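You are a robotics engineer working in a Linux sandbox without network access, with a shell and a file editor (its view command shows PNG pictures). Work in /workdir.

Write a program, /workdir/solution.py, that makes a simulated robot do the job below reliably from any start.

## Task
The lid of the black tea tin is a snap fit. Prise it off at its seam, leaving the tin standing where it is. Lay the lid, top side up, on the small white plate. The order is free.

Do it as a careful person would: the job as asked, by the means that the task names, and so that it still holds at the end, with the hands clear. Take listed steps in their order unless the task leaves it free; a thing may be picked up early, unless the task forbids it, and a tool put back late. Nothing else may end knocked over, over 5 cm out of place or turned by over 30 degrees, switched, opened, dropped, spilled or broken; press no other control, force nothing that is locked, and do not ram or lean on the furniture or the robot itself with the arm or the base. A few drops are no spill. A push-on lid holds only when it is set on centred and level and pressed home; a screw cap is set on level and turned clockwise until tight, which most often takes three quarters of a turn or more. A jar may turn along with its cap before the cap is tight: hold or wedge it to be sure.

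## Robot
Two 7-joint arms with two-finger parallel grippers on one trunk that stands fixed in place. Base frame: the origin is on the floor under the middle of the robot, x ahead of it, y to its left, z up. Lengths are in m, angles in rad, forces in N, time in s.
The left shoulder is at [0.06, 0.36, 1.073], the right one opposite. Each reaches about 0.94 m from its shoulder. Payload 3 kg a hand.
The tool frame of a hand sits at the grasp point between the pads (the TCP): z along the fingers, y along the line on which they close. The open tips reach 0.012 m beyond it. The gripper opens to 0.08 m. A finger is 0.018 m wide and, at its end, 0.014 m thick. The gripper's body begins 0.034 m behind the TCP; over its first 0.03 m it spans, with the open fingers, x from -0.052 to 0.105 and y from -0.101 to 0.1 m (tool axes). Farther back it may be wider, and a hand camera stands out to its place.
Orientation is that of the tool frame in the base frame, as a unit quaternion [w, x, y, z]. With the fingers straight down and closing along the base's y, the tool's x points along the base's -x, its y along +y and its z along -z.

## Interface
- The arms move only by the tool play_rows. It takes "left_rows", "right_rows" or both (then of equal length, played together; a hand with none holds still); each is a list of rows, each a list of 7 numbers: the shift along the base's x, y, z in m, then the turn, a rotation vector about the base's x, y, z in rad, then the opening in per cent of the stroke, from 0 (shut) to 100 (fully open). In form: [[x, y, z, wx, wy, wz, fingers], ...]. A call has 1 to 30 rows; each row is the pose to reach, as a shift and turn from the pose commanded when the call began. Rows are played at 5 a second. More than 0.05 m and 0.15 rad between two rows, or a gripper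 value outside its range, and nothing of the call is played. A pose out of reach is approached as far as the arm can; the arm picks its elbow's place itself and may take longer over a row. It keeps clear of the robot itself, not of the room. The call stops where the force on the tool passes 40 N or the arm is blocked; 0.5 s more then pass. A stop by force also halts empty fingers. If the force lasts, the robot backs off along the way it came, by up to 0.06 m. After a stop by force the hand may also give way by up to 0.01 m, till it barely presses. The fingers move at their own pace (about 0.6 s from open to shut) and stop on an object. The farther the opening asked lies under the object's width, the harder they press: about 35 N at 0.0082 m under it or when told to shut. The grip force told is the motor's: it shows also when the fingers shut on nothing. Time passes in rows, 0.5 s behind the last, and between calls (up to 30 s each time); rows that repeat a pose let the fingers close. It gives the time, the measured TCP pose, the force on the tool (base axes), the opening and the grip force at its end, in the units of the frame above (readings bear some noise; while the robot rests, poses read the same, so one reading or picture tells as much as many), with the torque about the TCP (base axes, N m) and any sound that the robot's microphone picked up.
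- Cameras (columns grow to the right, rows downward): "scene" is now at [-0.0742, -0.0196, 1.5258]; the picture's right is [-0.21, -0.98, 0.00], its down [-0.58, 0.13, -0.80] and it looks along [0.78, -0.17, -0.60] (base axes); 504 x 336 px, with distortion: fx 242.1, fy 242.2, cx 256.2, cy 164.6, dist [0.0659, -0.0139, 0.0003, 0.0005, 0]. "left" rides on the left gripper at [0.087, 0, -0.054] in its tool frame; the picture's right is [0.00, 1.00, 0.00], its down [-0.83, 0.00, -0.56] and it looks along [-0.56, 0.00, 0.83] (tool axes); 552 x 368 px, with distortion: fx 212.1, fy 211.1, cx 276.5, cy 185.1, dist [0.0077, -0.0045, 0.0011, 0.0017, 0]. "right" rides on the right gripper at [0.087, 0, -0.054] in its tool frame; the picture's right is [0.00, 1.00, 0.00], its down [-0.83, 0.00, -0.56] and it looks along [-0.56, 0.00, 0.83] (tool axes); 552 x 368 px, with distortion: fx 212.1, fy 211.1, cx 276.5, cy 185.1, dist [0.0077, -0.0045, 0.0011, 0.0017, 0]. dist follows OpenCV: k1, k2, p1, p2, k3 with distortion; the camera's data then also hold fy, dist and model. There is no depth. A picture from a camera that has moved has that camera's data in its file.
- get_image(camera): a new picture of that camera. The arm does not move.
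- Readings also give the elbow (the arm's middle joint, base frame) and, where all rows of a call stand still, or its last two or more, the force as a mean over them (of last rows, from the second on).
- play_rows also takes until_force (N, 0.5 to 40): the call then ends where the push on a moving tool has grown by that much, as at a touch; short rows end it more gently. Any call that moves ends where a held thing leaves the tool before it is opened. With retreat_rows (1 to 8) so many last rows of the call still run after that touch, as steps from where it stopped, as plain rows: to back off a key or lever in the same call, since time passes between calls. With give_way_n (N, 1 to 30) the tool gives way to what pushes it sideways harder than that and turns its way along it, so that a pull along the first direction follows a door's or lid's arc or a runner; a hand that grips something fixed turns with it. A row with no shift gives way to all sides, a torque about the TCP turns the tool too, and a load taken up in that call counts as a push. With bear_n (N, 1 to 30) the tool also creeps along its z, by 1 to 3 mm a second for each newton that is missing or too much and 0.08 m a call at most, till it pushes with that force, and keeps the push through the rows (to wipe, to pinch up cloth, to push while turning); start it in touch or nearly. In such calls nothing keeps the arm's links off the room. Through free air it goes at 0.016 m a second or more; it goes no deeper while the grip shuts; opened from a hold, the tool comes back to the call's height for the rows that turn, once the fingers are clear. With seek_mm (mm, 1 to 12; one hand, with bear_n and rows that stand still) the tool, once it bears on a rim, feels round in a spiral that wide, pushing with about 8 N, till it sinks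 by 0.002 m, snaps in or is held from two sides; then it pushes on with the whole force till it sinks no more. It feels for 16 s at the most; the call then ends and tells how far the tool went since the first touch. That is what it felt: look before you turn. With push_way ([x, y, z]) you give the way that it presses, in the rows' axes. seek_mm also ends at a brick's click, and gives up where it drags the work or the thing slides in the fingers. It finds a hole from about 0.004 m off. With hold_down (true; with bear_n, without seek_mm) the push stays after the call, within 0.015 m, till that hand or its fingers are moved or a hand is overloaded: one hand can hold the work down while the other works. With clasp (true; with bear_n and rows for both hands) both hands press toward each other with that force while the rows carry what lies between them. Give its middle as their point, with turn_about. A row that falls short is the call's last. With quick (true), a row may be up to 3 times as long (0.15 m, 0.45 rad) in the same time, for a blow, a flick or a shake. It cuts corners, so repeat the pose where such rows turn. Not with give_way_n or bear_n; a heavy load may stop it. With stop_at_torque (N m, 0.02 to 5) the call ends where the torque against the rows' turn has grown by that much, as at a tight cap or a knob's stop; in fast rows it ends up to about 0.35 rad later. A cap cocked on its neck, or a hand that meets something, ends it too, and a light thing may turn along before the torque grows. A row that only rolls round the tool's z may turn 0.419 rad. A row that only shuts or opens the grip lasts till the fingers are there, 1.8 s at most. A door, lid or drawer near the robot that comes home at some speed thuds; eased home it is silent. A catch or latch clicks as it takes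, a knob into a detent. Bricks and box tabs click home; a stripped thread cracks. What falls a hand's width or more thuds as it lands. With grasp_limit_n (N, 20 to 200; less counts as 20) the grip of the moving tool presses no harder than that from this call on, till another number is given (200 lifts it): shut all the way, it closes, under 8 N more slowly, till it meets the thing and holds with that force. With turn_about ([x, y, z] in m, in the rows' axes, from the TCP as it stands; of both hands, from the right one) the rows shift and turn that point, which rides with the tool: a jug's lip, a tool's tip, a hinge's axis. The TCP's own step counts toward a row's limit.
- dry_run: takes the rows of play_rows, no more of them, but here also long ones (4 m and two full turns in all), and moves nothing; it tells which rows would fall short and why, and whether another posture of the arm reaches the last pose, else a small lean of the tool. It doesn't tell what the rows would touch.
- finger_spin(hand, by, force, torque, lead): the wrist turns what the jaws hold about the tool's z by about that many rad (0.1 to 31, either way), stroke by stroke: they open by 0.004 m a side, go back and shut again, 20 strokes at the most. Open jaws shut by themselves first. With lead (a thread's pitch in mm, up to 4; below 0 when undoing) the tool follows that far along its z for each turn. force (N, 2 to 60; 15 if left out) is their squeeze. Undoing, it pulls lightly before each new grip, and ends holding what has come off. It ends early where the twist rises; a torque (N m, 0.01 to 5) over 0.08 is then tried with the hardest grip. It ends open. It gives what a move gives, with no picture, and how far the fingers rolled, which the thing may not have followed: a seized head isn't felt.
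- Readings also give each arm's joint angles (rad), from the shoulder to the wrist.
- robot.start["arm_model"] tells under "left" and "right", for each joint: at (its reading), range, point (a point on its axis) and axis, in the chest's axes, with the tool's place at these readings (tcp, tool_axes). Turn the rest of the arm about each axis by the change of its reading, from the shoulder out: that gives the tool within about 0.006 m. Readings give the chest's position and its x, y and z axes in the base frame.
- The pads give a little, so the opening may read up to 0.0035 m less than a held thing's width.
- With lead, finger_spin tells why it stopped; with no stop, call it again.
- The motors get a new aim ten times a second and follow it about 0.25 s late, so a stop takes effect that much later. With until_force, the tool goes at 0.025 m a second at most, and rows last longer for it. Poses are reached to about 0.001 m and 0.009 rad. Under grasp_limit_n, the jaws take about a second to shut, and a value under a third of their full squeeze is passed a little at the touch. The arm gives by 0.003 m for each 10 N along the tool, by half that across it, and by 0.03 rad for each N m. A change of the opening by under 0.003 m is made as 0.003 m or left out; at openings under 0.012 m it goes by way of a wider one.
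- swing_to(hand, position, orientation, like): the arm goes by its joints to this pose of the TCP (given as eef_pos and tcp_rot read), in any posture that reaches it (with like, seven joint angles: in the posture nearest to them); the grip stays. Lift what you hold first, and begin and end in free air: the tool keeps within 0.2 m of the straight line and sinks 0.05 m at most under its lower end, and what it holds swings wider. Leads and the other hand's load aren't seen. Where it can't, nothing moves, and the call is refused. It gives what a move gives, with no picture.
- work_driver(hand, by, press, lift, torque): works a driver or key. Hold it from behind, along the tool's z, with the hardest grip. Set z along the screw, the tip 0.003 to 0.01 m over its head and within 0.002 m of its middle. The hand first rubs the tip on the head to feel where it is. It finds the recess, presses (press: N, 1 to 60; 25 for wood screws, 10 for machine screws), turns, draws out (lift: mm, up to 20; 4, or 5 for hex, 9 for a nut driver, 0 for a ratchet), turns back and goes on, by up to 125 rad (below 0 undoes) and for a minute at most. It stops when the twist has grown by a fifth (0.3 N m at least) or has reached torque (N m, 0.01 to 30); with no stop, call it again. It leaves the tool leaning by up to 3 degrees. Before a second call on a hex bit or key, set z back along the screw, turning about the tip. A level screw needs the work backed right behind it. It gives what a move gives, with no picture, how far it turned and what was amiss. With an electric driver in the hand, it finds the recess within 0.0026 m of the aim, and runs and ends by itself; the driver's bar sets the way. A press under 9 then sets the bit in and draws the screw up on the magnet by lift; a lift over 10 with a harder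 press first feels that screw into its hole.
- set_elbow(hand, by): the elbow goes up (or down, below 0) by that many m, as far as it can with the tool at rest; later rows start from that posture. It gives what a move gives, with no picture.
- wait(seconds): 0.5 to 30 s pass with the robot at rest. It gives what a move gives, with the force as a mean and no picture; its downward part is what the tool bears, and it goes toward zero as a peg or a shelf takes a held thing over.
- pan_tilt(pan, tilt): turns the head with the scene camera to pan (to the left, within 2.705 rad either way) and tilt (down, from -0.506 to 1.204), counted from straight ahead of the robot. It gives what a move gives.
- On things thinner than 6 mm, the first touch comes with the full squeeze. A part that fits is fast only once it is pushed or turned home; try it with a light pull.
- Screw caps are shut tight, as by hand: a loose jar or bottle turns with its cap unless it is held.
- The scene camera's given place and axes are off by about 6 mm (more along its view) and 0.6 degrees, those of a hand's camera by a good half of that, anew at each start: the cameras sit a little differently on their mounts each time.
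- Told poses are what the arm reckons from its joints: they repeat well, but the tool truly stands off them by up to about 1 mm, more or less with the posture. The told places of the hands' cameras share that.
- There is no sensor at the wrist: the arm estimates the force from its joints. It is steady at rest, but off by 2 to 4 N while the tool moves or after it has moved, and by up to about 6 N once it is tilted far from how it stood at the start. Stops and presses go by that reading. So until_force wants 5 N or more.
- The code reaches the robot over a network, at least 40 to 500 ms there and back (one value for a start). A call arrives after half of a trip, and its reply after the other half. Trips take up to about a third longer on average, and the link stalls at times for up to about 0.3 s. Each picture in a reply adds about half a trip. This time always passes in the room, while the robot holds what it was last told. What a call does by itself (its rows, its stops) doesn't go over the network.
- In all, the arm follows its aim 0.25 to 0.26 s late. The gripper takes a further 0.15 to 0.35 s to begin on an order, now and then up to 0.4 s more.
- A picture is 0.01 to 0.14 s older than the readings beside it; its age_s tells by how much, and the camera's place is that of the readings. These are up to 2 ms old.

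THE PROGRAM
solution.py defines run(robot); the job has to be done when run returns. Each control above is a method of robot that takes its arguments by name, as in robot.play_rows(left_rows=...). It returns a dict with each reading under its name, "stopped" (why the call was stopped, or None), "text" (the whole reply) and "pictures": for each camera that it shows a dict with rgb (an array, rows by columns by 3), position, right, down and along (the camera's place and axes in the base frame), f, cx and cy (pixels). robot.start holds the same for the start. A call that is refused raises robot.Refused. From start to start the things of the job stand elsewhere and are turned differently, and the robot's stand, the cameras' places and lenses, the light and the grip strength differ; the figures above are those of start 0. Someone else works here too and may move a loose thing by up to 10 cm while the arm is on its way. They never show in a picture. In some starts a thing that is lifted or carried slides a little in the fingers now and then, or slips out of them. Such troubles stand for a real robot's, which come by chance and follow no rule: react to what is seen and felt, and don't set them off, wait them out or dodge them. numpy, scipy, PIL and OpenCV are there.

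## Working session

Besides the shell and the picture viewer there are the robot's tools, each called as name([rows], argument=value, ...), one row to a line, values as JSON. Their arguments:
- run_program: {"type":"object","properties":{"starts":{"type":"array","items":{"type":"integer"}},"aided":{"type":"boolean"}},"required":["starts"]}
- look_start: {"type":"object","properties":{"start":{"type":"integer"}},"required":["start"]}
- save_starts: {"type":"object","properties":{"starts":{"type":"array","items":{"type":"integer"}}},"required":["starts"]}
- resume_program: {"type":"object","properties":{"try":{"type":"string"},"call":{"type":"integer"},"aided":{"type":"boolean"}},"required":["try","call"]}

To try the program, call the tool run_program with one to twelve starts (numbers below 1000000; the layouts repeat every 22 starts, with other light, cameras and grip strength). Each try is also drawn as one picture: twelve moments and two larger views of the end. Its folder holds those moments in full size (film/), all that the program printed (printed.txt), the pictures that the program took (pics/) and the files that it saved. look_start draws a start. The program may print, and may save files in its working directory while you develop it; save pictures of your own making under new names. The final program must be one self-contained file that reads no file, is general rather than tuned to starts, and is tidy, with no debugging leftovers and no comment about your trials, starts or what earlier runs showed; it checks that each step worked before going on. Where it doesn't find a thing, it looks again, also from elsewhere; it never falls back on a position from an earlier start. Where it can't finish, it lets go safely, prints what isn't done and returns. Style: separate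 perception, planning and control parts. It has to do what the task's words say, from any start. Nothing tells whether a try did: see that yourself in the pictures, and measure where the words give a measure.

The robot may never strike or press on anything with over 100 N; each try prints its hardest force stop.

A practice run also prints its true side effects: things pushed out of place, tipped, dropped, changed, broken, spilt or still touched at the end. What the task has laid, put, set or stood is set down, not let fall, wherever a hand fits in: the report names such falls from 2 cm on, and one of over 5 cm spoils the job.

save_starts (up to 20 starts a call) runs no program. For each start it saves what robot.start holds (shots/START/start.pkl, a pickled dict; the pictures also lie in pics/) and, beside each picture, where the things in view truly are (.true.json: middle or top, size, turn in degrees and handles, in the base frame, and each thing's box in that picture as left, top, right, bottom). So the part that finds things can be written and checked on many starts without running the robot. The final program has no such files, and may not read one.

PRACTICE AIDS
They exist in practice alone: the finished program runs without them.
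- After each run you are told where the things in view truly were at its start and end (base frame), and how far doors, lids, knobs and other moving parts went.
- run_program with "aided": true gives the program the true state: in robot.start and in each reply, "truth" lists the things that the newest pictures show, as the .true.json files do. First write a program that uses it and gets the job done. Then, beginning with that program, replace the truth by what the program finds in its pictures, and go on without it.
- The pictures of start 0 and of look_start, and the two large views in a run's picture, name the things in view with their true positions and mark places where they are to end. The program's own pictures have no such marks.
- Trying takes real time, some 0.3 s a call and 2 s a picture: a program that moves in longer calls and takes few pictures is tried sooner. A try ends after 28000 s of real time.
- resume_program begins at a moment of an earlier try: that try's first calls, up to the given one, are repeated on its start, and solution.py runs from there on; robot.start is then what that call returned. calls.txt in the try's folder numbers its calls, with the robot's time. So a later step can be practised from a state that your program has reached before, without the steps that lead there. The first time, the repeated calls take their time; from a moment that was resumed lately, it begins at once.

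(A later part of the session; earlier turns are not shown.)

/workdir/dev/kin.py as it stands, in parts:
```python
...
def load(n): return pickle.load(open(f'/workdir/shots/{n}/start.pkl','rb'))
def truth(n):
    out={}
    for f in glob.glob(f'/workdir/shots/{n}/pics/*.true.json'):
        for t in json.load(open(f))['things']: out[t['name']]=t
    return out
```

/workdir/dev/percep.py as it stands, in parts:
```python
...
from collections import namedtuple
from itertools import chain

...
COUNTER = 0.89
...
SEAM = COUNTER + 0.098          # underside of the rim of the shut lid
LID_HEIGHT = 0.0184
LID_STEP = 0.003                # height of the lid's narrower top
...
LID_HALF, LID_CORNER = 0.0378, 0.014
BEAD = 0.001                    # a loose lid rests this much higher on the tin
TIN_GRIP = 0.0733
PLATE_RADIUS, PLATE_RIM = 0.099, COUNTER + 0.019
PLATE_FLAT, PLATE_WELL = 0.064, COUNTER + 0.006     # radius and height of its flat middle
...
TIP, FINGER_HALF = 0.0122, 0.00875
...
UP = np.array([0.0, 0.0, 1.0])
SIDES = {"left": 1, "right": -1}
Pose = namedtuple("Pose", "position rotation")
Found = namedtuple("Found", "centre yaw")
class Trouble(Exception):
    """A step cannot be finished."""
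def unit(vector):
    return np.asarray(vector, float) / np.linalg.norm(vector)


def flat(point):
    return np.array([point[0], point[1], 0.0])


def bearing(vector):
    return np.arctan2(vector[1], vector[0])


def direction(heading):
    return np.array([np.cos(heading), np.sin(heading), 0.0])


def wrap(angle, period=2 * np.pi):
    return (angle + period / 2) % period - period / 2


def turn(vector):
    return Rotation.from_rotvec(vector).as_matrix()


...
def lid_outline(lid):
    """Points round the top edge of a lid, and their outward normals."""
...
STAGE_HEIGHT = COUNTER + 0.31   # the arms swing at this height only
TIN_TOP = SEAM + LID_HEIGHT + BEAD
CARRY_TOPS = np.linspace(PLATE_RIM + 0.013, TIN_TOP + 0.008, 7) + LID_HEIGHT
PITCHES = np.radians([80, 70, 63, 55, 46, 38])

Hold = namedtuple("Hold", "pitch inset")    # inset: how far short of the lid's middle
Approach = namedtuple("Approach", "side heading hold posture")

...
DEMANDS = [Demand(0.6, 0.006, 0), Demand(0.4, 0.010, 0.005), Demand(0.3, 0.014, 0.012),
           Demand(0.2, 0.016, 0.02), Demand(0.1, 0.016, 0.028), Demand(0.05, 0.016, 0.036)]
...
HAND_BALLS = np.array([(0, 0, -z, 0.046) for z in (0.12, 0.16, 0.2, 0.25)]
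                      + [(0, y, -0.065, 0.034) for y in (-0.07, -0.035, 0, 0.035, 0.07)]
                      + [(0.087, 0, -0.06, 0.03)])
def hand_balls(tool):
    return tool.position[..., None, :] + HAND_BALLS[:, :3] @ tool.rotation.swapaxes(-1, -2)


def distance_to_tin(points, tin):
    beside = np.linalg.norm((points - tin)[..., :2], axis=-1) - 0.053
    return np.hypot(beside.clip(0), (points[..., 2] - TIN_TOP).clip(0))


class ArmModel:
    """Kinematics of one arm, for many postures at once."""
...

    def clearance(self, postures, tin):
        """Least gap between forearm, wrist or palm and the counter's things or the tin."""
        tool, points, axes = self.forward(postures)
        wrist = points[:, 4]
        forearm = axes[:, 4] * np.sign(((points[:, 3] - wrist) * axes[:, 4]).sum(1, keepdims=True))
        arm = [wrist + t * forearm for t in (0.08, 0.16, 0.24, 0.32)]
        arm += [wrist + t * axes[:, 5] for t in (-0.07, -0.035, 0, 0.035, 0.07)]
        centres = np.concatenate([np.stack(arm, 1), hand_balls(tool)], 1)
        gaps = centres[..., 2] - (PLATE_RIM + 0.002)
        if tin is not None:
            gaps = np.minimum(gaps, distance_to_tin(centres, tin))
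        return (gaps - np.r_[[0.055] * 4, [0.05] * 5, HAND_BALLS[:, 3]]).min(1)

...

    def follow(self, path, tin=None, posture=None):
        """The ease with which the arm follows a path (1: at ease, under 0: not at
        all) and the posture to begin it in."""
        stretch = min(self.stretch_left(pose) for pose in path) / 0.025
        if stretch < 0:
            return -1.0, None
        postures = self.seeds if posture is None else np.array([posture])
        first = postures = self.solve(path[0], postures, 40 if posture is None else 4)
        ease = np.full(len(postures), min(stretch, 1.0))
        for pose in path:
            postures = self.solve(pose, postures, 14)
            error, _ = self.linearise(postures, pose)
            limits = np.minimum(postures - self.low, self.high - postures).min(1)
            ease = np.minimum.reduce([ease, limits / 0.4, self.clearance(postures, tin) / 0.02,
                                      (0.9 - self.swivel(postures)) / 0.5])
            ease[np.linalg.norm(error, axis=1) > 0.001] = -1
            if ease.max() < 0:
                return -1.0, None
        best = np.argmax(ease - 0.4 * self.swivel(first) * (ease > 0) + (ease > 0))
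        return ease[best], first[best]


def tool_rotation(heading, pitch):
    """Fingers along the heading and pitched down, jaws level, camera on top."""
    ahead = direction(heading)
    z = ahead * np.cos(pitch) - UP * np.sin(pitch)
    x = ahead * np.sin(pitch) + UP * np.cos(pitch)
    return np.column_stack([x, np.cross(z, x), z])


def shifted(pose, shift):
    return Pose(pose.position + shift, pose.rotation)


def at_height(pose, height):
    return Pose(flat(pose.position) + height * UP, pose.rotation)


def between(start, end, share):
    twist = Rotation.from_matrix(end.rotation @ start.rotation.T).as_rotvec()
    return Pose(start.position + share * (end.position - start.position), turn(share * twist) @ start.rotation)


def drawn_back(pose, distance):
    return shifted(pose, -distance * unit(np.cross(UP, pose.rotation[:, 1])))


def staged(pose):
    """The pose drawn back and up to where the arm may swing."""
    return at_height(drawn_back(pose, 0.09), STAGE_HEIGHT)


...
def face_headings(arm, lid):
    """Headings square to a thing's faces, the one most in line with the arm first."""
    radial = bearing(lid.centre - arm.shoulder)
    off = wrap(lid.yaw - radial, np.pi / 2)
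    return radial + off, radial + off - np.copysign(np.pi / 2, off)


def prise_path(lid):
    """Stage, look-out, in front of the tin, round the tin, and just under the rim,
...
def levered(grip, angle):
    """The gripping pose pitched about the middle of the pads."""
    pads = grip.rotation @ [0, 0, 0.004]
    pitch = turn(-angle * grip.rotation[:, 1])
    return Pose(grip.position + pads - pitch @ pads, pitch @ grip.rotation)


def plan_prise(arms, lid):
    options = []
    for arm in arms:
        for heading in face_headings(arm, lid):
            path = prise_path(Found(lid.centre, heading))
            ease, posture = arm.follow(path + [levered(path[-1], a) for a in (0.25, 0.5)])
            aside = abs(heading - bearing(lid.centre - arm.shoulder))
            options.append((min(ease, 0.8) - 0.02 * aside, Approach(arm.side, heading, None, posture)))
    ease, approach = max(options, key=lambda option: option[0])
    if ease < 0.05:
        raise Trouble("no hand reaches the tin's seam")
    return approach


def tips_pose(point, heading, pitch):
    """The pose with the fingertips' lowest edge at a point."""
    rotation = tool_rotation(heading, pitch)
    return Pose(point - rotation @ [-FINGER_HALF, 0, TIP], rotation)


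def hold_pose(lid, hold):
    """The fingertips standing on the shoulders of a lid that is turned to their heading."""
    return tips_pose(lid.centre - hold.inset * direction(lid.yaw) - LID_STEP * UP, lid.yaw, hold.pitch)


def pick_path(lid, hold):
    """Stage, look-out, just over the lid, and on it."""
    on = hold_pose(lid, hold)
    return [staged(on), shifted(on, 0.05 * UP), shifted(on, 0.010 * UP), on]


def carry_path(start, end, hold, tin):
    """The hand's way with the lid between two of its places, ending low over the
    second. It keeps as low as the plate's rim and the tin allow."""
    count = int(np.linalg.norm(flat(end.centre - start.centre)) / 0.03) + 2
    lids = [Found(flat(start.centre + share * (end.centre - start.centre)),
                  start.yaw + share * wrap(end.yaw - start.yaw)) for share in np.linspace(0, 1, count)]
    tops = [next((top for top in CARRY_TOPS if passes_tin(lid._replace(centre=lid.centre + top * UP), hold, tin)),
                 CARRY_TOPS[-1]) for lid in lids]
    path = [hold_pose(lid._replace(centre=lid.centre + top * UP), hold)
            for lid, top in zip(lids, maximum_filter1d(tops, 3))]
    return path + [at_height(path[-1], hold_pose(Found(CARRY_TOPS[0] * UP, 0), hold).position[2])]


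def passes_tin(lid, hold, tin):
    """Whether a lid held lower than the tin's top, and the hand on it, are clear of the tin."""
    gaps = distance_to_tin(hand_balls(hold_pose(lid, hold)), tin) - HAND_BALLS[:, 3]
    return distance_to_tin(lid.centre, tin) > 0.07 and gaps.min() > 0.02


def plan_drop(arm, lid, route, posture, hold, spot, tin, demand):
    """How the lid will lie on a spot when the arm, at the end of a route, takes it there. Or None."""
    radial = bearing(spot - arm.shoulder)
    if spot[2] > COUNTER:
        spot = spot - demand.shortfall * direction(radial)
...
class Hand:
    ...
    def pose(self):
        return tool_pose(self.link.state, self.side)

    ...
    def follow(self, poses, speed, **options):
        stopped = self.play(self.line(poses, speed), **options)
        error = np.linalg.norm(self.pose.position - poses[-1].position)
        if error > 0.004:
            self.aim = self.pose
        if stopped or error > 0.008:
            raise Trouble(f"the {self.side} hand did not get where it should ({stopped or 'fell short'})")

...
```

View /workdir/runs/036_start27/film.png

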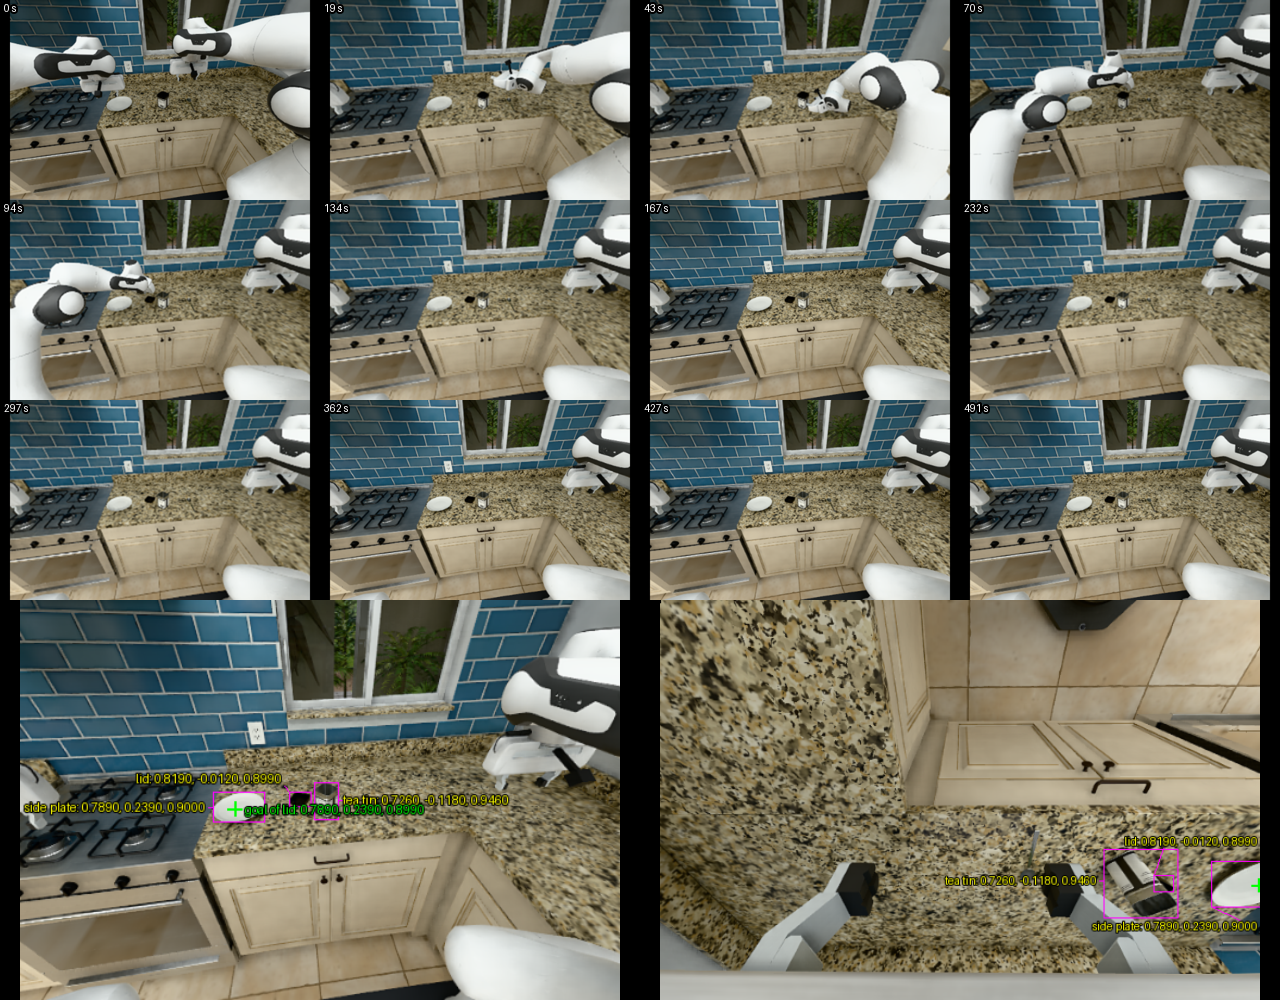

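```bash
cd /workdir/dev; cp -r parts parts_v1; cat > /tmp/edit1.py <<'EOF'
import re
p='/workdir/dev/parts/c_planning.py'
s=open(p).read()
head=s[:s.index('def plan_prise(arms, lid):')]
paths='''def tips_pose(point, heading, pitch):
    """The pose with the fingertips' lowest edge at a point."""
    rotation = tool_rotation(heading, pitch)
    return Pose(point - rotation @ [-FINGER_HALF, 0, TIP], rotation)


def hold_pose(lid, hold):
    """The fingertips standing on the shoulders of a lid that is turned to their heading."""
    return tips_pose(lid.centre - hold.inset * direction(lid.yaw) - LID_STEP * UP, lid.yaw, hold.pitch)


def pick_path(lid, hold):
    """Stage, look-out, just over the lid, and on it."""
    on = hold_pose(lid, hold)
    return [staged(on), shifted(on, 0.05 * UP), shifted(on, 0.010 * UP), on]


def carry_path(start, end, hold, tin):
    """The hand's way with the lid between two of its places, ending low over the
    second. It keeps as low as the plate's rim and the tin allow."""
    count = int(np.linalg.norm(flat(end.centre - start.centre)) / 0.03) + 2
    lids = [Found(flat(start.centre + share * (end.centre - start.centre)),
                  start.yaw + share * wrap(end.yaw - start.yaw)) for share in np.linspace(0, 1, count)]
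    tops = [next((top for top in CARRY_TOPS if passes_tin(lid._replace(centre=lid.centre + top * UP), hold, tin)),
                 CARRY_TOPS[-1]) for lid in lids]
    path = [hold_pose(lid._replace(centre=lid.centre + top * UP), hold)
            for lid, top in zip(lids, maximum_filter1d(tops, 3))]
    return path + [at_height(path[-1], hold_pose(Found(CARRY_TOPS[0] * UP, 0), hold).position[2])]


def passes_tin(lid, hold, tin):
    """Whether a lid held lower than the tin's top, and the hand on it, are clear of the tin."""
    gaps = distance_to_tin(hand_balls(hold_pose(lid, hold)), tin) - HAND_BALLS[:, 3]
    return distance_to_tin(lid.centre, tin) > 0.07 and gaps.min() > 0.02


def rolled(pose, angle):
    return Pose(pose.position, pose.rotation @ turn(angle * UP))


def pinch_pose(lid, wall):
    """The fingertips astride the left (1) or right (-1) wall of an upturned lid, camera underneath."""
    point = lid.centre + wall * LID_WALL * direction(lid.yaw + np.pi / 2) - 0.018 * direction(lid.yaw)
    return rolled(tips_pose(point - (LID_HEIGHT - LID_STEP - 0.002) * UP, lid.yaw, np.radians(70)), np.pi)


def flip_path(lid, flip):
    """The hand pinches a wall of the upturned lid, lifts it, rolls half a turn,
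    stands it on its far edge on a spot, and leans it over."""
    pinch = pinch_pose(lid, flip.wall)
    far_edge = pinch.rotation.T @ (lid.centre + LID_WALL * direction(lid.yaw) - pinch.position)
    level = tool_rotation(flip.heading, np.radians(13))
    stand = Pose(flip.spot - level @ far_edge, level)
    lean = [Pose(flip.spot + turn(-a * level[:, 1]) @ (stand.position - flip.spot), level) for a in (0.15, 0.3, 0.45)]
    lifted = at_height(pinch, FLIP_HEIGHT)
    upright, over = rolled(lifted, np.pi), at_height(stand, FLIP_HEIGHT)
    swerve = [rolled(lifted, flip.sense * angle) for angle in np.linspace(0, np.pi, 6)]
    swerve += [between(upright, over, share) for share in np.linspace(0, 1, 7)[1:]]
    return FlipPath(at_height(drawn_back(upright, 0.05), STAGE_HEIGHT)._replace(rotation=pinch.rotation),
                    pinch, swerve, stand, lean, drawn_back(lean[-1], 0.06))


def on_plate_slope(lid, plate):
    """Whether a lid may rest on the plate's slope or rim, and not flat in its well or on the counter."""
    radii = np.linalg.norm((lid_outline(lid)[0] - plate)[:, :2], axis=1)
    return lid.centre[2] < SEAM and radii.max() > PLATE_FLAT and radii.min() < PLATE_RADIUS + 0.008


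def bed_height(lid, plate):
    """About how high the underside of a fallen lid lies at its middle."""
    return np.interp(np.linalg.norm(flat(lid.centre - plate)), (0.025, 0.06, 0.1, 0.135, 0.155),
                     (PLATE_WELL, PLATE_WELL + 0.007, PLATE_RIM - 0.002, COUNTER + 0.009, COUNTER))


def nudge_points(lid, plate):
    """The way of shut fingertips that slide a lid down into the plate's well or,
    if it leans on the plate from outside, off its rim."""
    outward = flat(lid.centre - plate)
    radius = np.linalg.norm(outward)
    ends = (radius + 0.08, 0.057) if radius < PLATE_RADIUS else (radius - 0.08, PLATE_RADIUS)
    radii = np.linspace(*ends, 8)
    heights = np.interp(radii, (0.057, 0.078), (PLATE_WELL + 0.008, PLATE_RIM + 0.004))
    return flat(plate) + np.outer(radii, outward / radius) + np.outer(heights, UP)


class Planner:
    """Chooses the hand and its way for each step, from where tin and plate stand."""

    def __init__(self, arms):
        self.arms, self.tin, self.plate, self.bad_spots = arms, None, None, []

    def prise(self, lid):
        options = []
        for arm in self.arms:
            for heading in face_headings(arm, lid):
                path = prise_path(Found(lid.centre, heading))
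                ease, posture = arm.follow(path + [levered(path[-1], a) for a in (0.25, 0.5)], self.gaps_at_tin)
                aside = abs(heading - bearing(lid.centre - arm.shoulder))
                options.append((min(ease, 0.8) - 0.02 * aside, Approach(arm.side, heading, posture)))
        ease, approach = max(options, key=lambda option: option[0])
        if ease < 0.05:
            raise Trouble("no hand reaches the tin's seam")
        return approach

    def gaps_at_tin(self, points):
        """How far points are from the counter and the flat things on it."""
        beside = np.linalg.norm((points - self.plate)[..., :2], axis=-1) - PLATE_RADIUS
        over = points[..., 2] - (PLATE_RIM + 0.002)
        return np.minimum(points[..., 2] - (COUNTER + 0.008), np.maximum(beside, over))

    def gaps(self, points):
        return np.minimum(self.gaps_at_tin(points), distance_to_tin(points, self.tin))

    def is_free(self, spot, margin=0.0):
        keep_off = [(self.tin, 0.15), (self.plate, PLATE_RADIUS + 0.08)]
        return (all(np.linalg.norm(flat(spot - thing)) > gap + margin for thing, gap in keep_off)
                and all(np.linalg.norm(flat(spot - bad)) > 0.07 for bad in self.bad_spots))

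    def relay_spots(self):
        """Free places on the counter between the arms, the handiest first."""
        spots = [np.array([x, y, COUNTER]) for x in (0.72, 0.76, 0.80) for y in np.arange(-0.15, 0.16, 0.03)]
        return sorted(filter(self.is_free, spots), key=lambda s: np.hypot(s[0], abs(s[1]) + 0.3))[:4]

    def open_spots(self, near):
        """Free places in easy reach of one arm or the other, the nearest first."""
        spots = [np.array([x, y, COUNTER]) for x in (0.72, 0.77, 0.82) for y in np.arange(-0.45, 0.31, 0.05)]
        return sorted(filter(self.is_free, spots), key=lambda spot: np.linalg.norm(spot - near))

    def drop(self, arm, lid, route, posture, hold, spot, demand):
        """How the lid will lie on a spot when the arm, at the end of a route, takes it there. Or None."""
        radial = bearing(spot - arm.shoulder)
        if spot[2] > COUNTER:
            spot = spot - demand.shortfall * direction(radial)
        for off in (0, 0.3, -0.3, 0.6, -0.6, 0.9, -0.9):
            drop = Found(spot + LID_HEIGHT * UP, radial + off)
            down = hold_pose(drop, hold)
            way = carry_path(lid or drop, drop, hold, self.tin)
            if arm.follow(route + way[:-1:2] + [way[-1], down, staged(down)], self.gaps, posture)[0] >= demand.ease:
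                return drop
        return None

    def new_drop(self, arm, lid, posture, hold):
        """Where the lid goes from where it is held: on the plate or else on the counter."""
        for spot in [flat(self.plate) + PLATE_WELL * UP] + self.relay_spots():
            for demand in DEMANDS[1:]:
                drop = self.drop(arm, lid, [], posture, hold, spot, demand)
                if drop:
                    return drop
        raise Trouble("there is no place in reach to lay the lid")

    def fingers_fit(self, lid):
        """Whether both fingertips on a lid stay off the plate's rim."""
        tips = [lid.centre + side * 0.047 * direction(lid.yaw + np.pi / 2) for side in (-1, 1)]
        return lid.centre[2] > PLATE_RIM + LID_STEP or all(
            np.linalg.norm(flat(tip - self.plate)) > PLATE_RADIUS + 0.012 for tip in tips)

    def leg(self, arm, lid, spot, demand, holds):
        """One hand's way with the lid to a spot: approach, hold and drop, or None."""
        faces = [Found(lid.centre, heading) for heading in face_headings(arm, lid)]
        for hold in holds:
            for face in filter(self.fingers_fit, faces):
                route = pick_path(face, hold)
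                ease, posture = arm.follow(route, self.gaps)
                drop = ease >= demand.ease and self.drop(arm, face, route, posture, hold, spot, demand)
                if drop:
                    return Approach(arm.side, face.yaw, posture), hold, drop
        return None

    def carry(self, lid):
        """The next leg of the lid's way: straight to the plate or, where that is too
        far, to a place from which the rest can be done. Or None."""
        well = flat(self.plate) + PLATE_WELL * UP
        for demand in DEMANDS:
            holds = [Hold(pitch, demand.inset) for pitch in PITCHES]
            finishers = []
            for arm in sorted(self.arms, key=lambda arm: np.linalg.norm(well - arm.shoulder)):
                fit = [hold for hold in holds if self.drop(arm, None, [], None, hold, well, demand)]
                leg = self.leg(arm, lid, well, demand, fit)
                if leg:
                    return leg
                finishers.append((arm, fit))
            if not any(fit for _, fit in finishers):
                continue
            for spot in self.relay_spots():
                for first in self.arms:
                    leg = self.leg(first, lid, spot, demand, holds)
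                    if leg and any(self.leg(arm, leg[2], well, demand, fit) for arm, fit in finishers):
                        return leg
        return None

    def stroke(self, points):
        """Approach and path that take the shut fingertips through points: stage,
        over the first of them, and along. Or None."""
        options = []
        for pitch in PITCHES:
            for arm in self.arms:
                for heading in bearing(points[0] - arm.shoulder) + np.array([0, 0.5, -0.5, 1.0, -1.0]):
                    poses = [tips_pose(point, heading, pitch) for point in points]
                    path = [staged(poses[0]), shifted(poses[0], 0.05 * UP), *poses]
                    ease, posture = arm.follow(path + [staged(poses[-1])], self.gaps)
                    options.append((ease, Approach(arm.side, heading, posture), path))
            ease, approach, path = max(options, key=lambda option: option[0])
            if ease > 0.5:
                break
        return (approach, path) if ease > 0.05 else None

    def flip(self, lid):
        """Approach and plan for turning an upturned lid over onto a free spot. Or None."""
        grips = []
        for arm in self.arms:
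            for heading in face_headings(arm, lid):
                for wall in (1, -1):
                    pinch = pinch_pose(Found(lid.centre, heading), wall)
                    ease, posture = arm.follow([at_height(pinch, STAGE_HEIGHT), pinch], self.gaps)
                    if ease > 0.1:
                        grips.append((ease, arm, Found(lid.centre, heading), wall))
        for least in (0.5, 0.2):
            for spot in self.open_spots(lid.centre)[:12]:
                for _, arm, face, wall in sorted(grips, key=lambda grip: -grip[0]):
                    for off, sense in product((0.5, -0.5, 0.9, -0.9), (1, -1)):
                        flip = Flip(wall, sense, spot, bearing(spot - arm.shoulder) + off)
                        path = flip_path(face, flip)
                        poses = [path.stage, path.pinch, *path.swerve, path.stand, *path.lean, path.clear]
                        ease, posture = arm.follow(poses + [staged(path.clear)], self.gaps)
                        if ease > least:
                            return Approach(arm.side, face.yaw, posture), flip
        return None
'''
s=head+paths
s=s.replace('Approach = namedtuple("Approach", "side heading hold posture")','''Approach = namedtuple("Approach", "side heading posture")
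Flip = namedtuple("Flip", "wall sense spot heading")
FlipPath = namedtuple("FlipPath", "stage pinch swerve stand lean clear")''')
s=s.replace('PITCHES = np','FLIP_HEIGHT = TIN_TOP + 0.07\nPITCHES = np')
s=s.replace('''    def clearance(self, postures, tin):
        """Least gap between forearm, wrist or palm and the counter's things or the tin."""''','''    def clearance(self, postures, gaps):
        """Least gap between forearm, wrist or palm and the room, given the gaps of points."""''')
s=s.replace('''        gaps = centres[..., 2] - (PLATE_RIM + 0.002)
        if tin is not None:
            gaps = np.minimum(gaps, distance_to_tin(centres, tin))
        return (gaps - np.r_''','''        return (gaps(centres) - np.r_''')
s=s.replace('def follow(self, path, tin=None, posture=None):','def follow(self, path, gaps, posture=None):').replace('self.clearance(postures, tin) / 0.02','self.clearance(postures, gaps) / 0.02')
open(p,'w').write(s)
p='/workdir/dev/parts/a_head.py'
s=open(p).read()
s=s.replace('from itertools import chain','from itertools import chain, product').replace('BEAD = 0.001 ','LID_WALL = 0.0393               # from its middle to the middle of a wall\nBEAD = 0.001 ')
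open(p,'w').write(s)
EOF
python3 /tmp/edit1.py; cat parts/a_head.py parts/b_perception.py parts/c_planning.py > percep.py
cat > tplan.py <<'EOF'
import sys,time; sys.path.insert(0,'/workdir/dev')
from kin import load,truth
from percep import *
from multiprocessing import Pool
np.set_printoptions(precision=2,suppress=True,linewidth=160)
def mk(n):
    s=load(n); T=truth(n); L=np.array(T['lid']['centre']); P=np.array(T['side plate']['centre'])
    pl=Planner([ArmModel(s,h) for h in SIDES]); pl.tin,pl.plate=flat(L),flat(P)+PLATE_RIM*UP
    return pl,Found(flat(L)+TIN_TOP*UP,np.radians(T['lid']['yaw']))
def one(n):
    t0=time.time(); pl,lid=mk(n); A={a.side:a for a in pl.arms}; L=lid.centre; P=pl.plate
    a=pl.prise(lid); line='%2d prise %5s %4.0f'%(n,a.side,np.degrees(a.heading-bearing(L-A[a.side].shoulder)))
    for k in range(3):
        r=pl.carry(lid)
        if not r: line+=' NONE'; break
        a,h,d=r
        line+=' | %5s p%.0f i%.0f off%4.0f -> %3.0f short %.0f'%(a.side,np.degrees(h.pitch),h.inset*1000,np.degrees(a.heading-bearing(lid.centre-A[a.side].shoulder)),np.degrees(d.yaw-bearing(d.centre-A[a.side].shoulder)),1000*np.linalg.norm(flat(d.centre-P)))
        if d.centre[2]>PLATE_RIM: break
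        lid=d
    return line+' %.1fs'%(time.time()-t0)
if __name__=='__main__':
    for l in Pool().map(one,range(22)): print(l)
EOF
nproc; OMP_NUM_THREADS=1 OPENBLAS_NUM_THREADS=1 python3 tplan.py > /tmp/new.txt; cat /tmp/new.txt
```

```text
2
 0 prise  left  -16 | right p80 i6 off -70 ->   0 short 0 1.0s
 1 prise right  -27 |  left p80 i6 off  28 ->   0 short 0 0.6s
 2 prise  left  -19 | right p80 i6 off -75 ->   0 short 0 1.2s
 3 prise  left  -41 |  left p46 i6 off  49 ->   0 short 0 0.6s
 4 prise  left   73 |  left p80 i6 off -17 ->   0 short 0 0.6s
 5 prise right   25 |  left p70 i6 off  -9 ->   0 short 0 0.6s
 6 prise  left  -38 |  left p38 i6 off -38 -> -34 short 0 1.0s
 7 prise right  -23 | right p80 i6 off -23 ->   0 short 0 0.9s
 8 prise right   43 |  left p38 i6 off   2 ->   0 short 0 0.5s
 9 prise  left  -22 |  left p46 i6 off  68 ->   0 short 0 0.6s
10 prise right   31 |  left p63 i6 off  -9 ->   0 short 0 0.6s
11 prise right   40 |  left p70 i6 off   5 ->   0 short 0 0.6s
12 prise  left  -19 |  left p38 i6 off  71 ->   0 short 0 0.6s
13 prise right  -30 | right p55 i6 off -30 ->   0 short 0 0.9s
14 prise right   26 |  left p63 i6 off -11 ->   0 short 0 0.7s
15 prise right   39 | right p80 i6 off -51 ->   0 short 242 |  left p46 i6 off  57 ->   0 short 0 1.0s
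16 prise right   31 | right p38 i14 off  31 ->  34 short 220 |  left p80 i6 off   2 ->   0 short 0 2.7s
17 prise  left  -27 | right p70 i6 off   3 ->   0 short 0 1.1s
18 prise right  -21 |  left p55 i6 off  30 ->   0 short 0 0.6s
19 prise right   38 |  left p63 i6 off   5 ->   0 short 0 0.6s
20 prise right  -75 | right p80 i6 off  15 ->   0 short 305 |  left p55 i6 off  57 ->   0 short 0 1.1s
21 prise right  -23 | right p63 i16 off -23 ->   0 short 28 2.5s
```

```bash
cd /workdir/dev; sed -i 's/np.arange(-0.45, 0.31, 0.05)/np.arange(-0.45, 0.16, 0.05)/' parts/c_planning.py; cat parts/a_head.py parts/b_perception.py parts/c_planning.py > percep.py
cat > t10.py <<'EOF'
from tplan import *
def fallen(pl,rng):
    while True:
        c=pl.tin+unit(flat(pl.plate-pl.tin))*rng.uniform(.06,.2)+np.r_[rng.normal(0,.04,2),0]
        lid=Found(flat(c)+(COUNTER+LID_HEIGHT)*UP,rng.uniform(0,1.57))
        if np.linalg.norm(flat(c-pl.tin))>.085 and not on_plate_slope(lid,pl.plate) and np.linalg.norm(flat(c-pl.plate))>.1: return lid
def one(n):
    pl,_=mk(n); rng=np.random.default_rng(n); line='%2d'%n; A={a.side:a for a in pl.arms}
    for k in range(2):
        lid=fallen(pl,rng); t0=time.time(); r=pl.flip(lid); line+=' | d%.2f'%np.linalg.norm(flat(lid.centre-pl.tin))
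        if r: a,f=r; line+=' %s w%d s%d mv%.2f off%.0f'%(a.side[0],f.wall,f.sense,np.linalg.norm(flat(f.spot-lid.centre)),np.degrees(f.heading-bearing(f.spot-A[a.side].shoulder)))
        else: line+=' NONE'
        line+=' %.1fs'%(time.time()-t0); t0=time.time()
        line+=' carry %s %.1fs'%(bool(pl.carry(lid)),time.time()-t0)
        line+=' touch %s'%bool(pl.stroke([lid.centre-.015*UP]))
    return line
if __name__=='__main__':
    for l in Pool().imap(one,range(22)): print(l,flush=True)
EOF
export OMP_NUM_THREADS=1 OPENBLAS_NUM_THREADS=1; timeout 560 python3 t10.py
```

```text
 0 | d0.11 r w1 s-1 mv0.19 off-52 13.4s carry True 0.9s touch True | d0.13 l w-1 s1 mv0.14 off29 1.6s carry True 0.8s touch True
 1 | d0.09 NONE 0.1s carry True 1.5s touch True | d0.09 NONE 0.2s carry True 1.6s touch True
 2 | d0.11 NONE 0.1s carry True 1.5s touch True | d0.11 NONE 0.1s carry False 5.9s touch True
 3 | d0.09 r w-1 s-1 mv0.11 off-29 18.0s carry True 1.5s touch True | d0.13 l w-1 s-1 mv0.06 off-29 5.8s carry True 6.2s touch True
 4 | d0.25 r w-1 s-1 mv0.02 off-29 33.5s carry True 0.4s touch True | d0.12 l w-1 s-1 mv0.07 off-29 18.4s carry True 1.0s touch True
 5 | d0.16 r w1 s-1 mv0.02 off-52 16.0s carry True 1.0s touch True | d0.11 NONE 0.1s carry True 0.8s touch True
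 6 | d0.16 NONE 0.1s carry True 0.5s touch True | d0.12 NONE 0.0s carry True 0.9s touch True
 7 | d0.13 r w1 s-1 mv0.07 off-29 12.2s carry True 0.8s touch True | d0.12 r w-1 s-1 mv0.13 off-29 12.4s carry True 0.5s touch True
 8 | d0.14 NONE 0.0s carry True 3.1s touch True | d0.13 NONE 0.0s carry False 4.8s touch False
 9 | d0.17 NONE 0.0s carry True 3.3s touch True | d0.15 l w-1 s-1 mv0.08 off-52 19.4s carry True 3.2s touch True
10 | d0.09 l w-1 s1 mv0.10 off29 4.9s carry True 0.9s touch True | d0.10 NONE 0.0s carry False 9.4s touch True
11 | d0.13 r w1 s-1 mv0.07 off-52 13.7s carry True 0.9s touch True | d0.11 NONE 0.2s carry True 1.1s touch True
12 | d0.15 l w1 s1 mv0.14 off29 16.5s carry True 1.7s touch True | d0.16 NONE 0.0s carry True 2.4s touch True
13 | d0.14 NONE 0.0s carry True 2.7s touch True | d0.10 NONE 0.0s carry True 3.5s touch True
14 | d0.14 l w-1 s1 mv0.28 off29 35.4s carry True 0.9s touch True | d0.14 NONE 0.1s carry True 0.5s touch True
15 | d0.12 NONE 0.0s carry False 5.2s touch False | d0.16 r w1 s-1 mv0.01 off-52 11.3s carry True 0.7s touch True
16 | d0.18 NONE 0.0s carry True 4.2s touch True | d0.17 NONE 0.0s carry True 0.6s touch True
17 | d0.13 NONE 0.1s carry True 4.3s touch True | d0.09 NONE 0.2s carry True 6.0s touch True
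18 | d0.14 l w-1 s-1 mv0.03 off-29 14.7s carry True 0.7s touch True | d0.20 NONE 0.0s carry True 1.9s touch True
19 | d0.15 r w1 s-1 mv0.06 off-52 15.6s carry True 0.8s touch True | d0.12 l w-1 s1 mv0.10 off29 26.4s carry True 0.5s touch True
20 | d0.17 NONE 0.0s carry True 0.8s touch True | d0.17 NONE 0.0s carry True 0.5s touch True
21 | d0.11 NONE 23.0s carry True 3.8s touch True | d0.11 NONE 0.1s carry True 2.6s touch True
```

```bash
cd /workdir/dev; cat > t11.py <<'EOF'
from tplan import *
pl,_=mk(5); pl.tin=np.array([2.,2,0]); pl.plate=np.array([2.,2,0])
print(pl.arms[0].low,pl.arms[0].high)
def one(a):
    R,=a; arm=pl.arms[1]; line='R%.2f '%R
    spot=flat(arm.shoulder)+R*direction(.3)+COUNTER*UP
    for off in (-1.2,-.9,-.6,-.3,0,.3,.6,.9,1.2):
        lid=Found(spot+LID_HEIGHT*UP,.3)
        p=flip_path(lid,Flip(1,1,spot,.3+off))
        e,q=arm.follow([p.swerve[-1],p.stand,*p.lean,p.clear],pl.gaps)
        e2,q2=arm.follow([p.swerve[-1],p.stand,*p.lean,p.clear,staged(p.clear)],pl.gaps)
        line+=' %4.1f/%4.1f'%(e,e2)
    line+='\n      '
    for off in (-1.2,-.9,-.6,-.3,0,.3,.6,.9,1.2):
        es=[]
        for sense in (1,-1):
            p=flip_path(lid,Flip(1,sense,spot,.3+off))
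            es.append(arm.follow([p.stage,p.pinch,*p.swerve,p.stand],pl.gaps)[0])
        line+=' %4.1f|%4.1f'%tuple(es)
    return line
for l in Pool().imap(one,[(R,) for R in (.6,.66,.72,.78,.84,.9)]): print(l)
EOF
export OMP_NUM_THREADS=1 OPENBLAS_NUM_THREADS=1; python3 t11.py
```

```text
[-2.86 -1.73 -2.86  0.1  -2.86 -0.58 -3.65] [2.86 1.73 2.86 3.04 2.86 3.12 2.08]
R0.60   1.0/ 1.0  1.0/ 1.0  1.0/ 1.0  0.3/ 0.3 -1.0/-1.0  0.8/ 0.8  1.0/ 1.0  1.0/ 1.0  1.0/ 1.0
       -1.0| 0.4 -1.0| 0.4 -1.0| 0.4 -1.0| 0.3 -1.0|-1.0 -1.0|-1.0 -1.0|-1.0 -1.0|-1.0 -1.0|-1.0
R0.66   1.0/ 1.0  1.0/ 1.0  1.0/ 1.0  0.3/ 0.3 -1.0/-1.0  0.8/ 0.8  1.0/ 1.0  1.0/ 1.0  1.0/ 1.0
       -1.0| 0.4 -1.0| 0.4 -1.0| 0.4 -1.0| 0.3 -1.0|-1.0 -1.0|-1.0 -1.0|-1.0 -1.0|-1.0 -1.0|-1.0
R0.72   1.0/ 1.0  1.0/ 1.0  1.0/ 1.0  0.4/ 0.4 -1.0/-1.0  0.9/ 0.9  1.0/ 1.0  1.0/ 1.0  1.0/ 1.0
       -1.0| 0.4 -1.0| 0.4 -1.0| 0.4 -1.0| 0.4 -1.0|-1.0 -1.0|-1.0 -1.0|-1.0 -1.0|-1.0 -1.0|-1.0
R0.78   1.0/ 1.0  1.0/ 1.0  1.0/ 1.0  0.5/ 0.5 -1.0/-1.0  1.0/ 1.0  1.0/ 1.0  1.0/ 1.0  0.9/ 0.8
       -1.0| 0.4 -1.0| 0.4 -1.0| 0.4 -1.0| 0.4 -1.0|-1.0 -1.0|-1.0 -1.0|-1.0 -1.0|-1.0 -1.0|-1.0
R0.84   1.0/ 1.0  1.0/ 1.0  1.0/ 1.0  0.7/ 0.7 -1.0/-1.0  1.0/ 1.0  1.0/ 1.0  0.5/ 0.5 -1.0/-1.0
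       -1.0| 0.4 -1.0| 0.4 -1.0| 0.4 -1.0| 0.4 -1.0|-1.0 -1.0|-1.0 -1.0|-1.0 -1.0|-1.0 -1.0|-1.0
R0.90  -1.0/-1.0  0.7/ 0.7  1.0/ 1.0  1.0/ 1.0 -1.0/-1.0  0.2/ 0.2 -1.0/-1.0 -1.0/-1.0 -1.0/-1.0
       -1.0|-1.0 -1.0|-1.0 -1.0|-1.0 -1.0|-1.0 -1.0|-1.0 -1.0|-1.0 -1.0|-1.0 -1.0|-1.0 -1.0|-1.0
```

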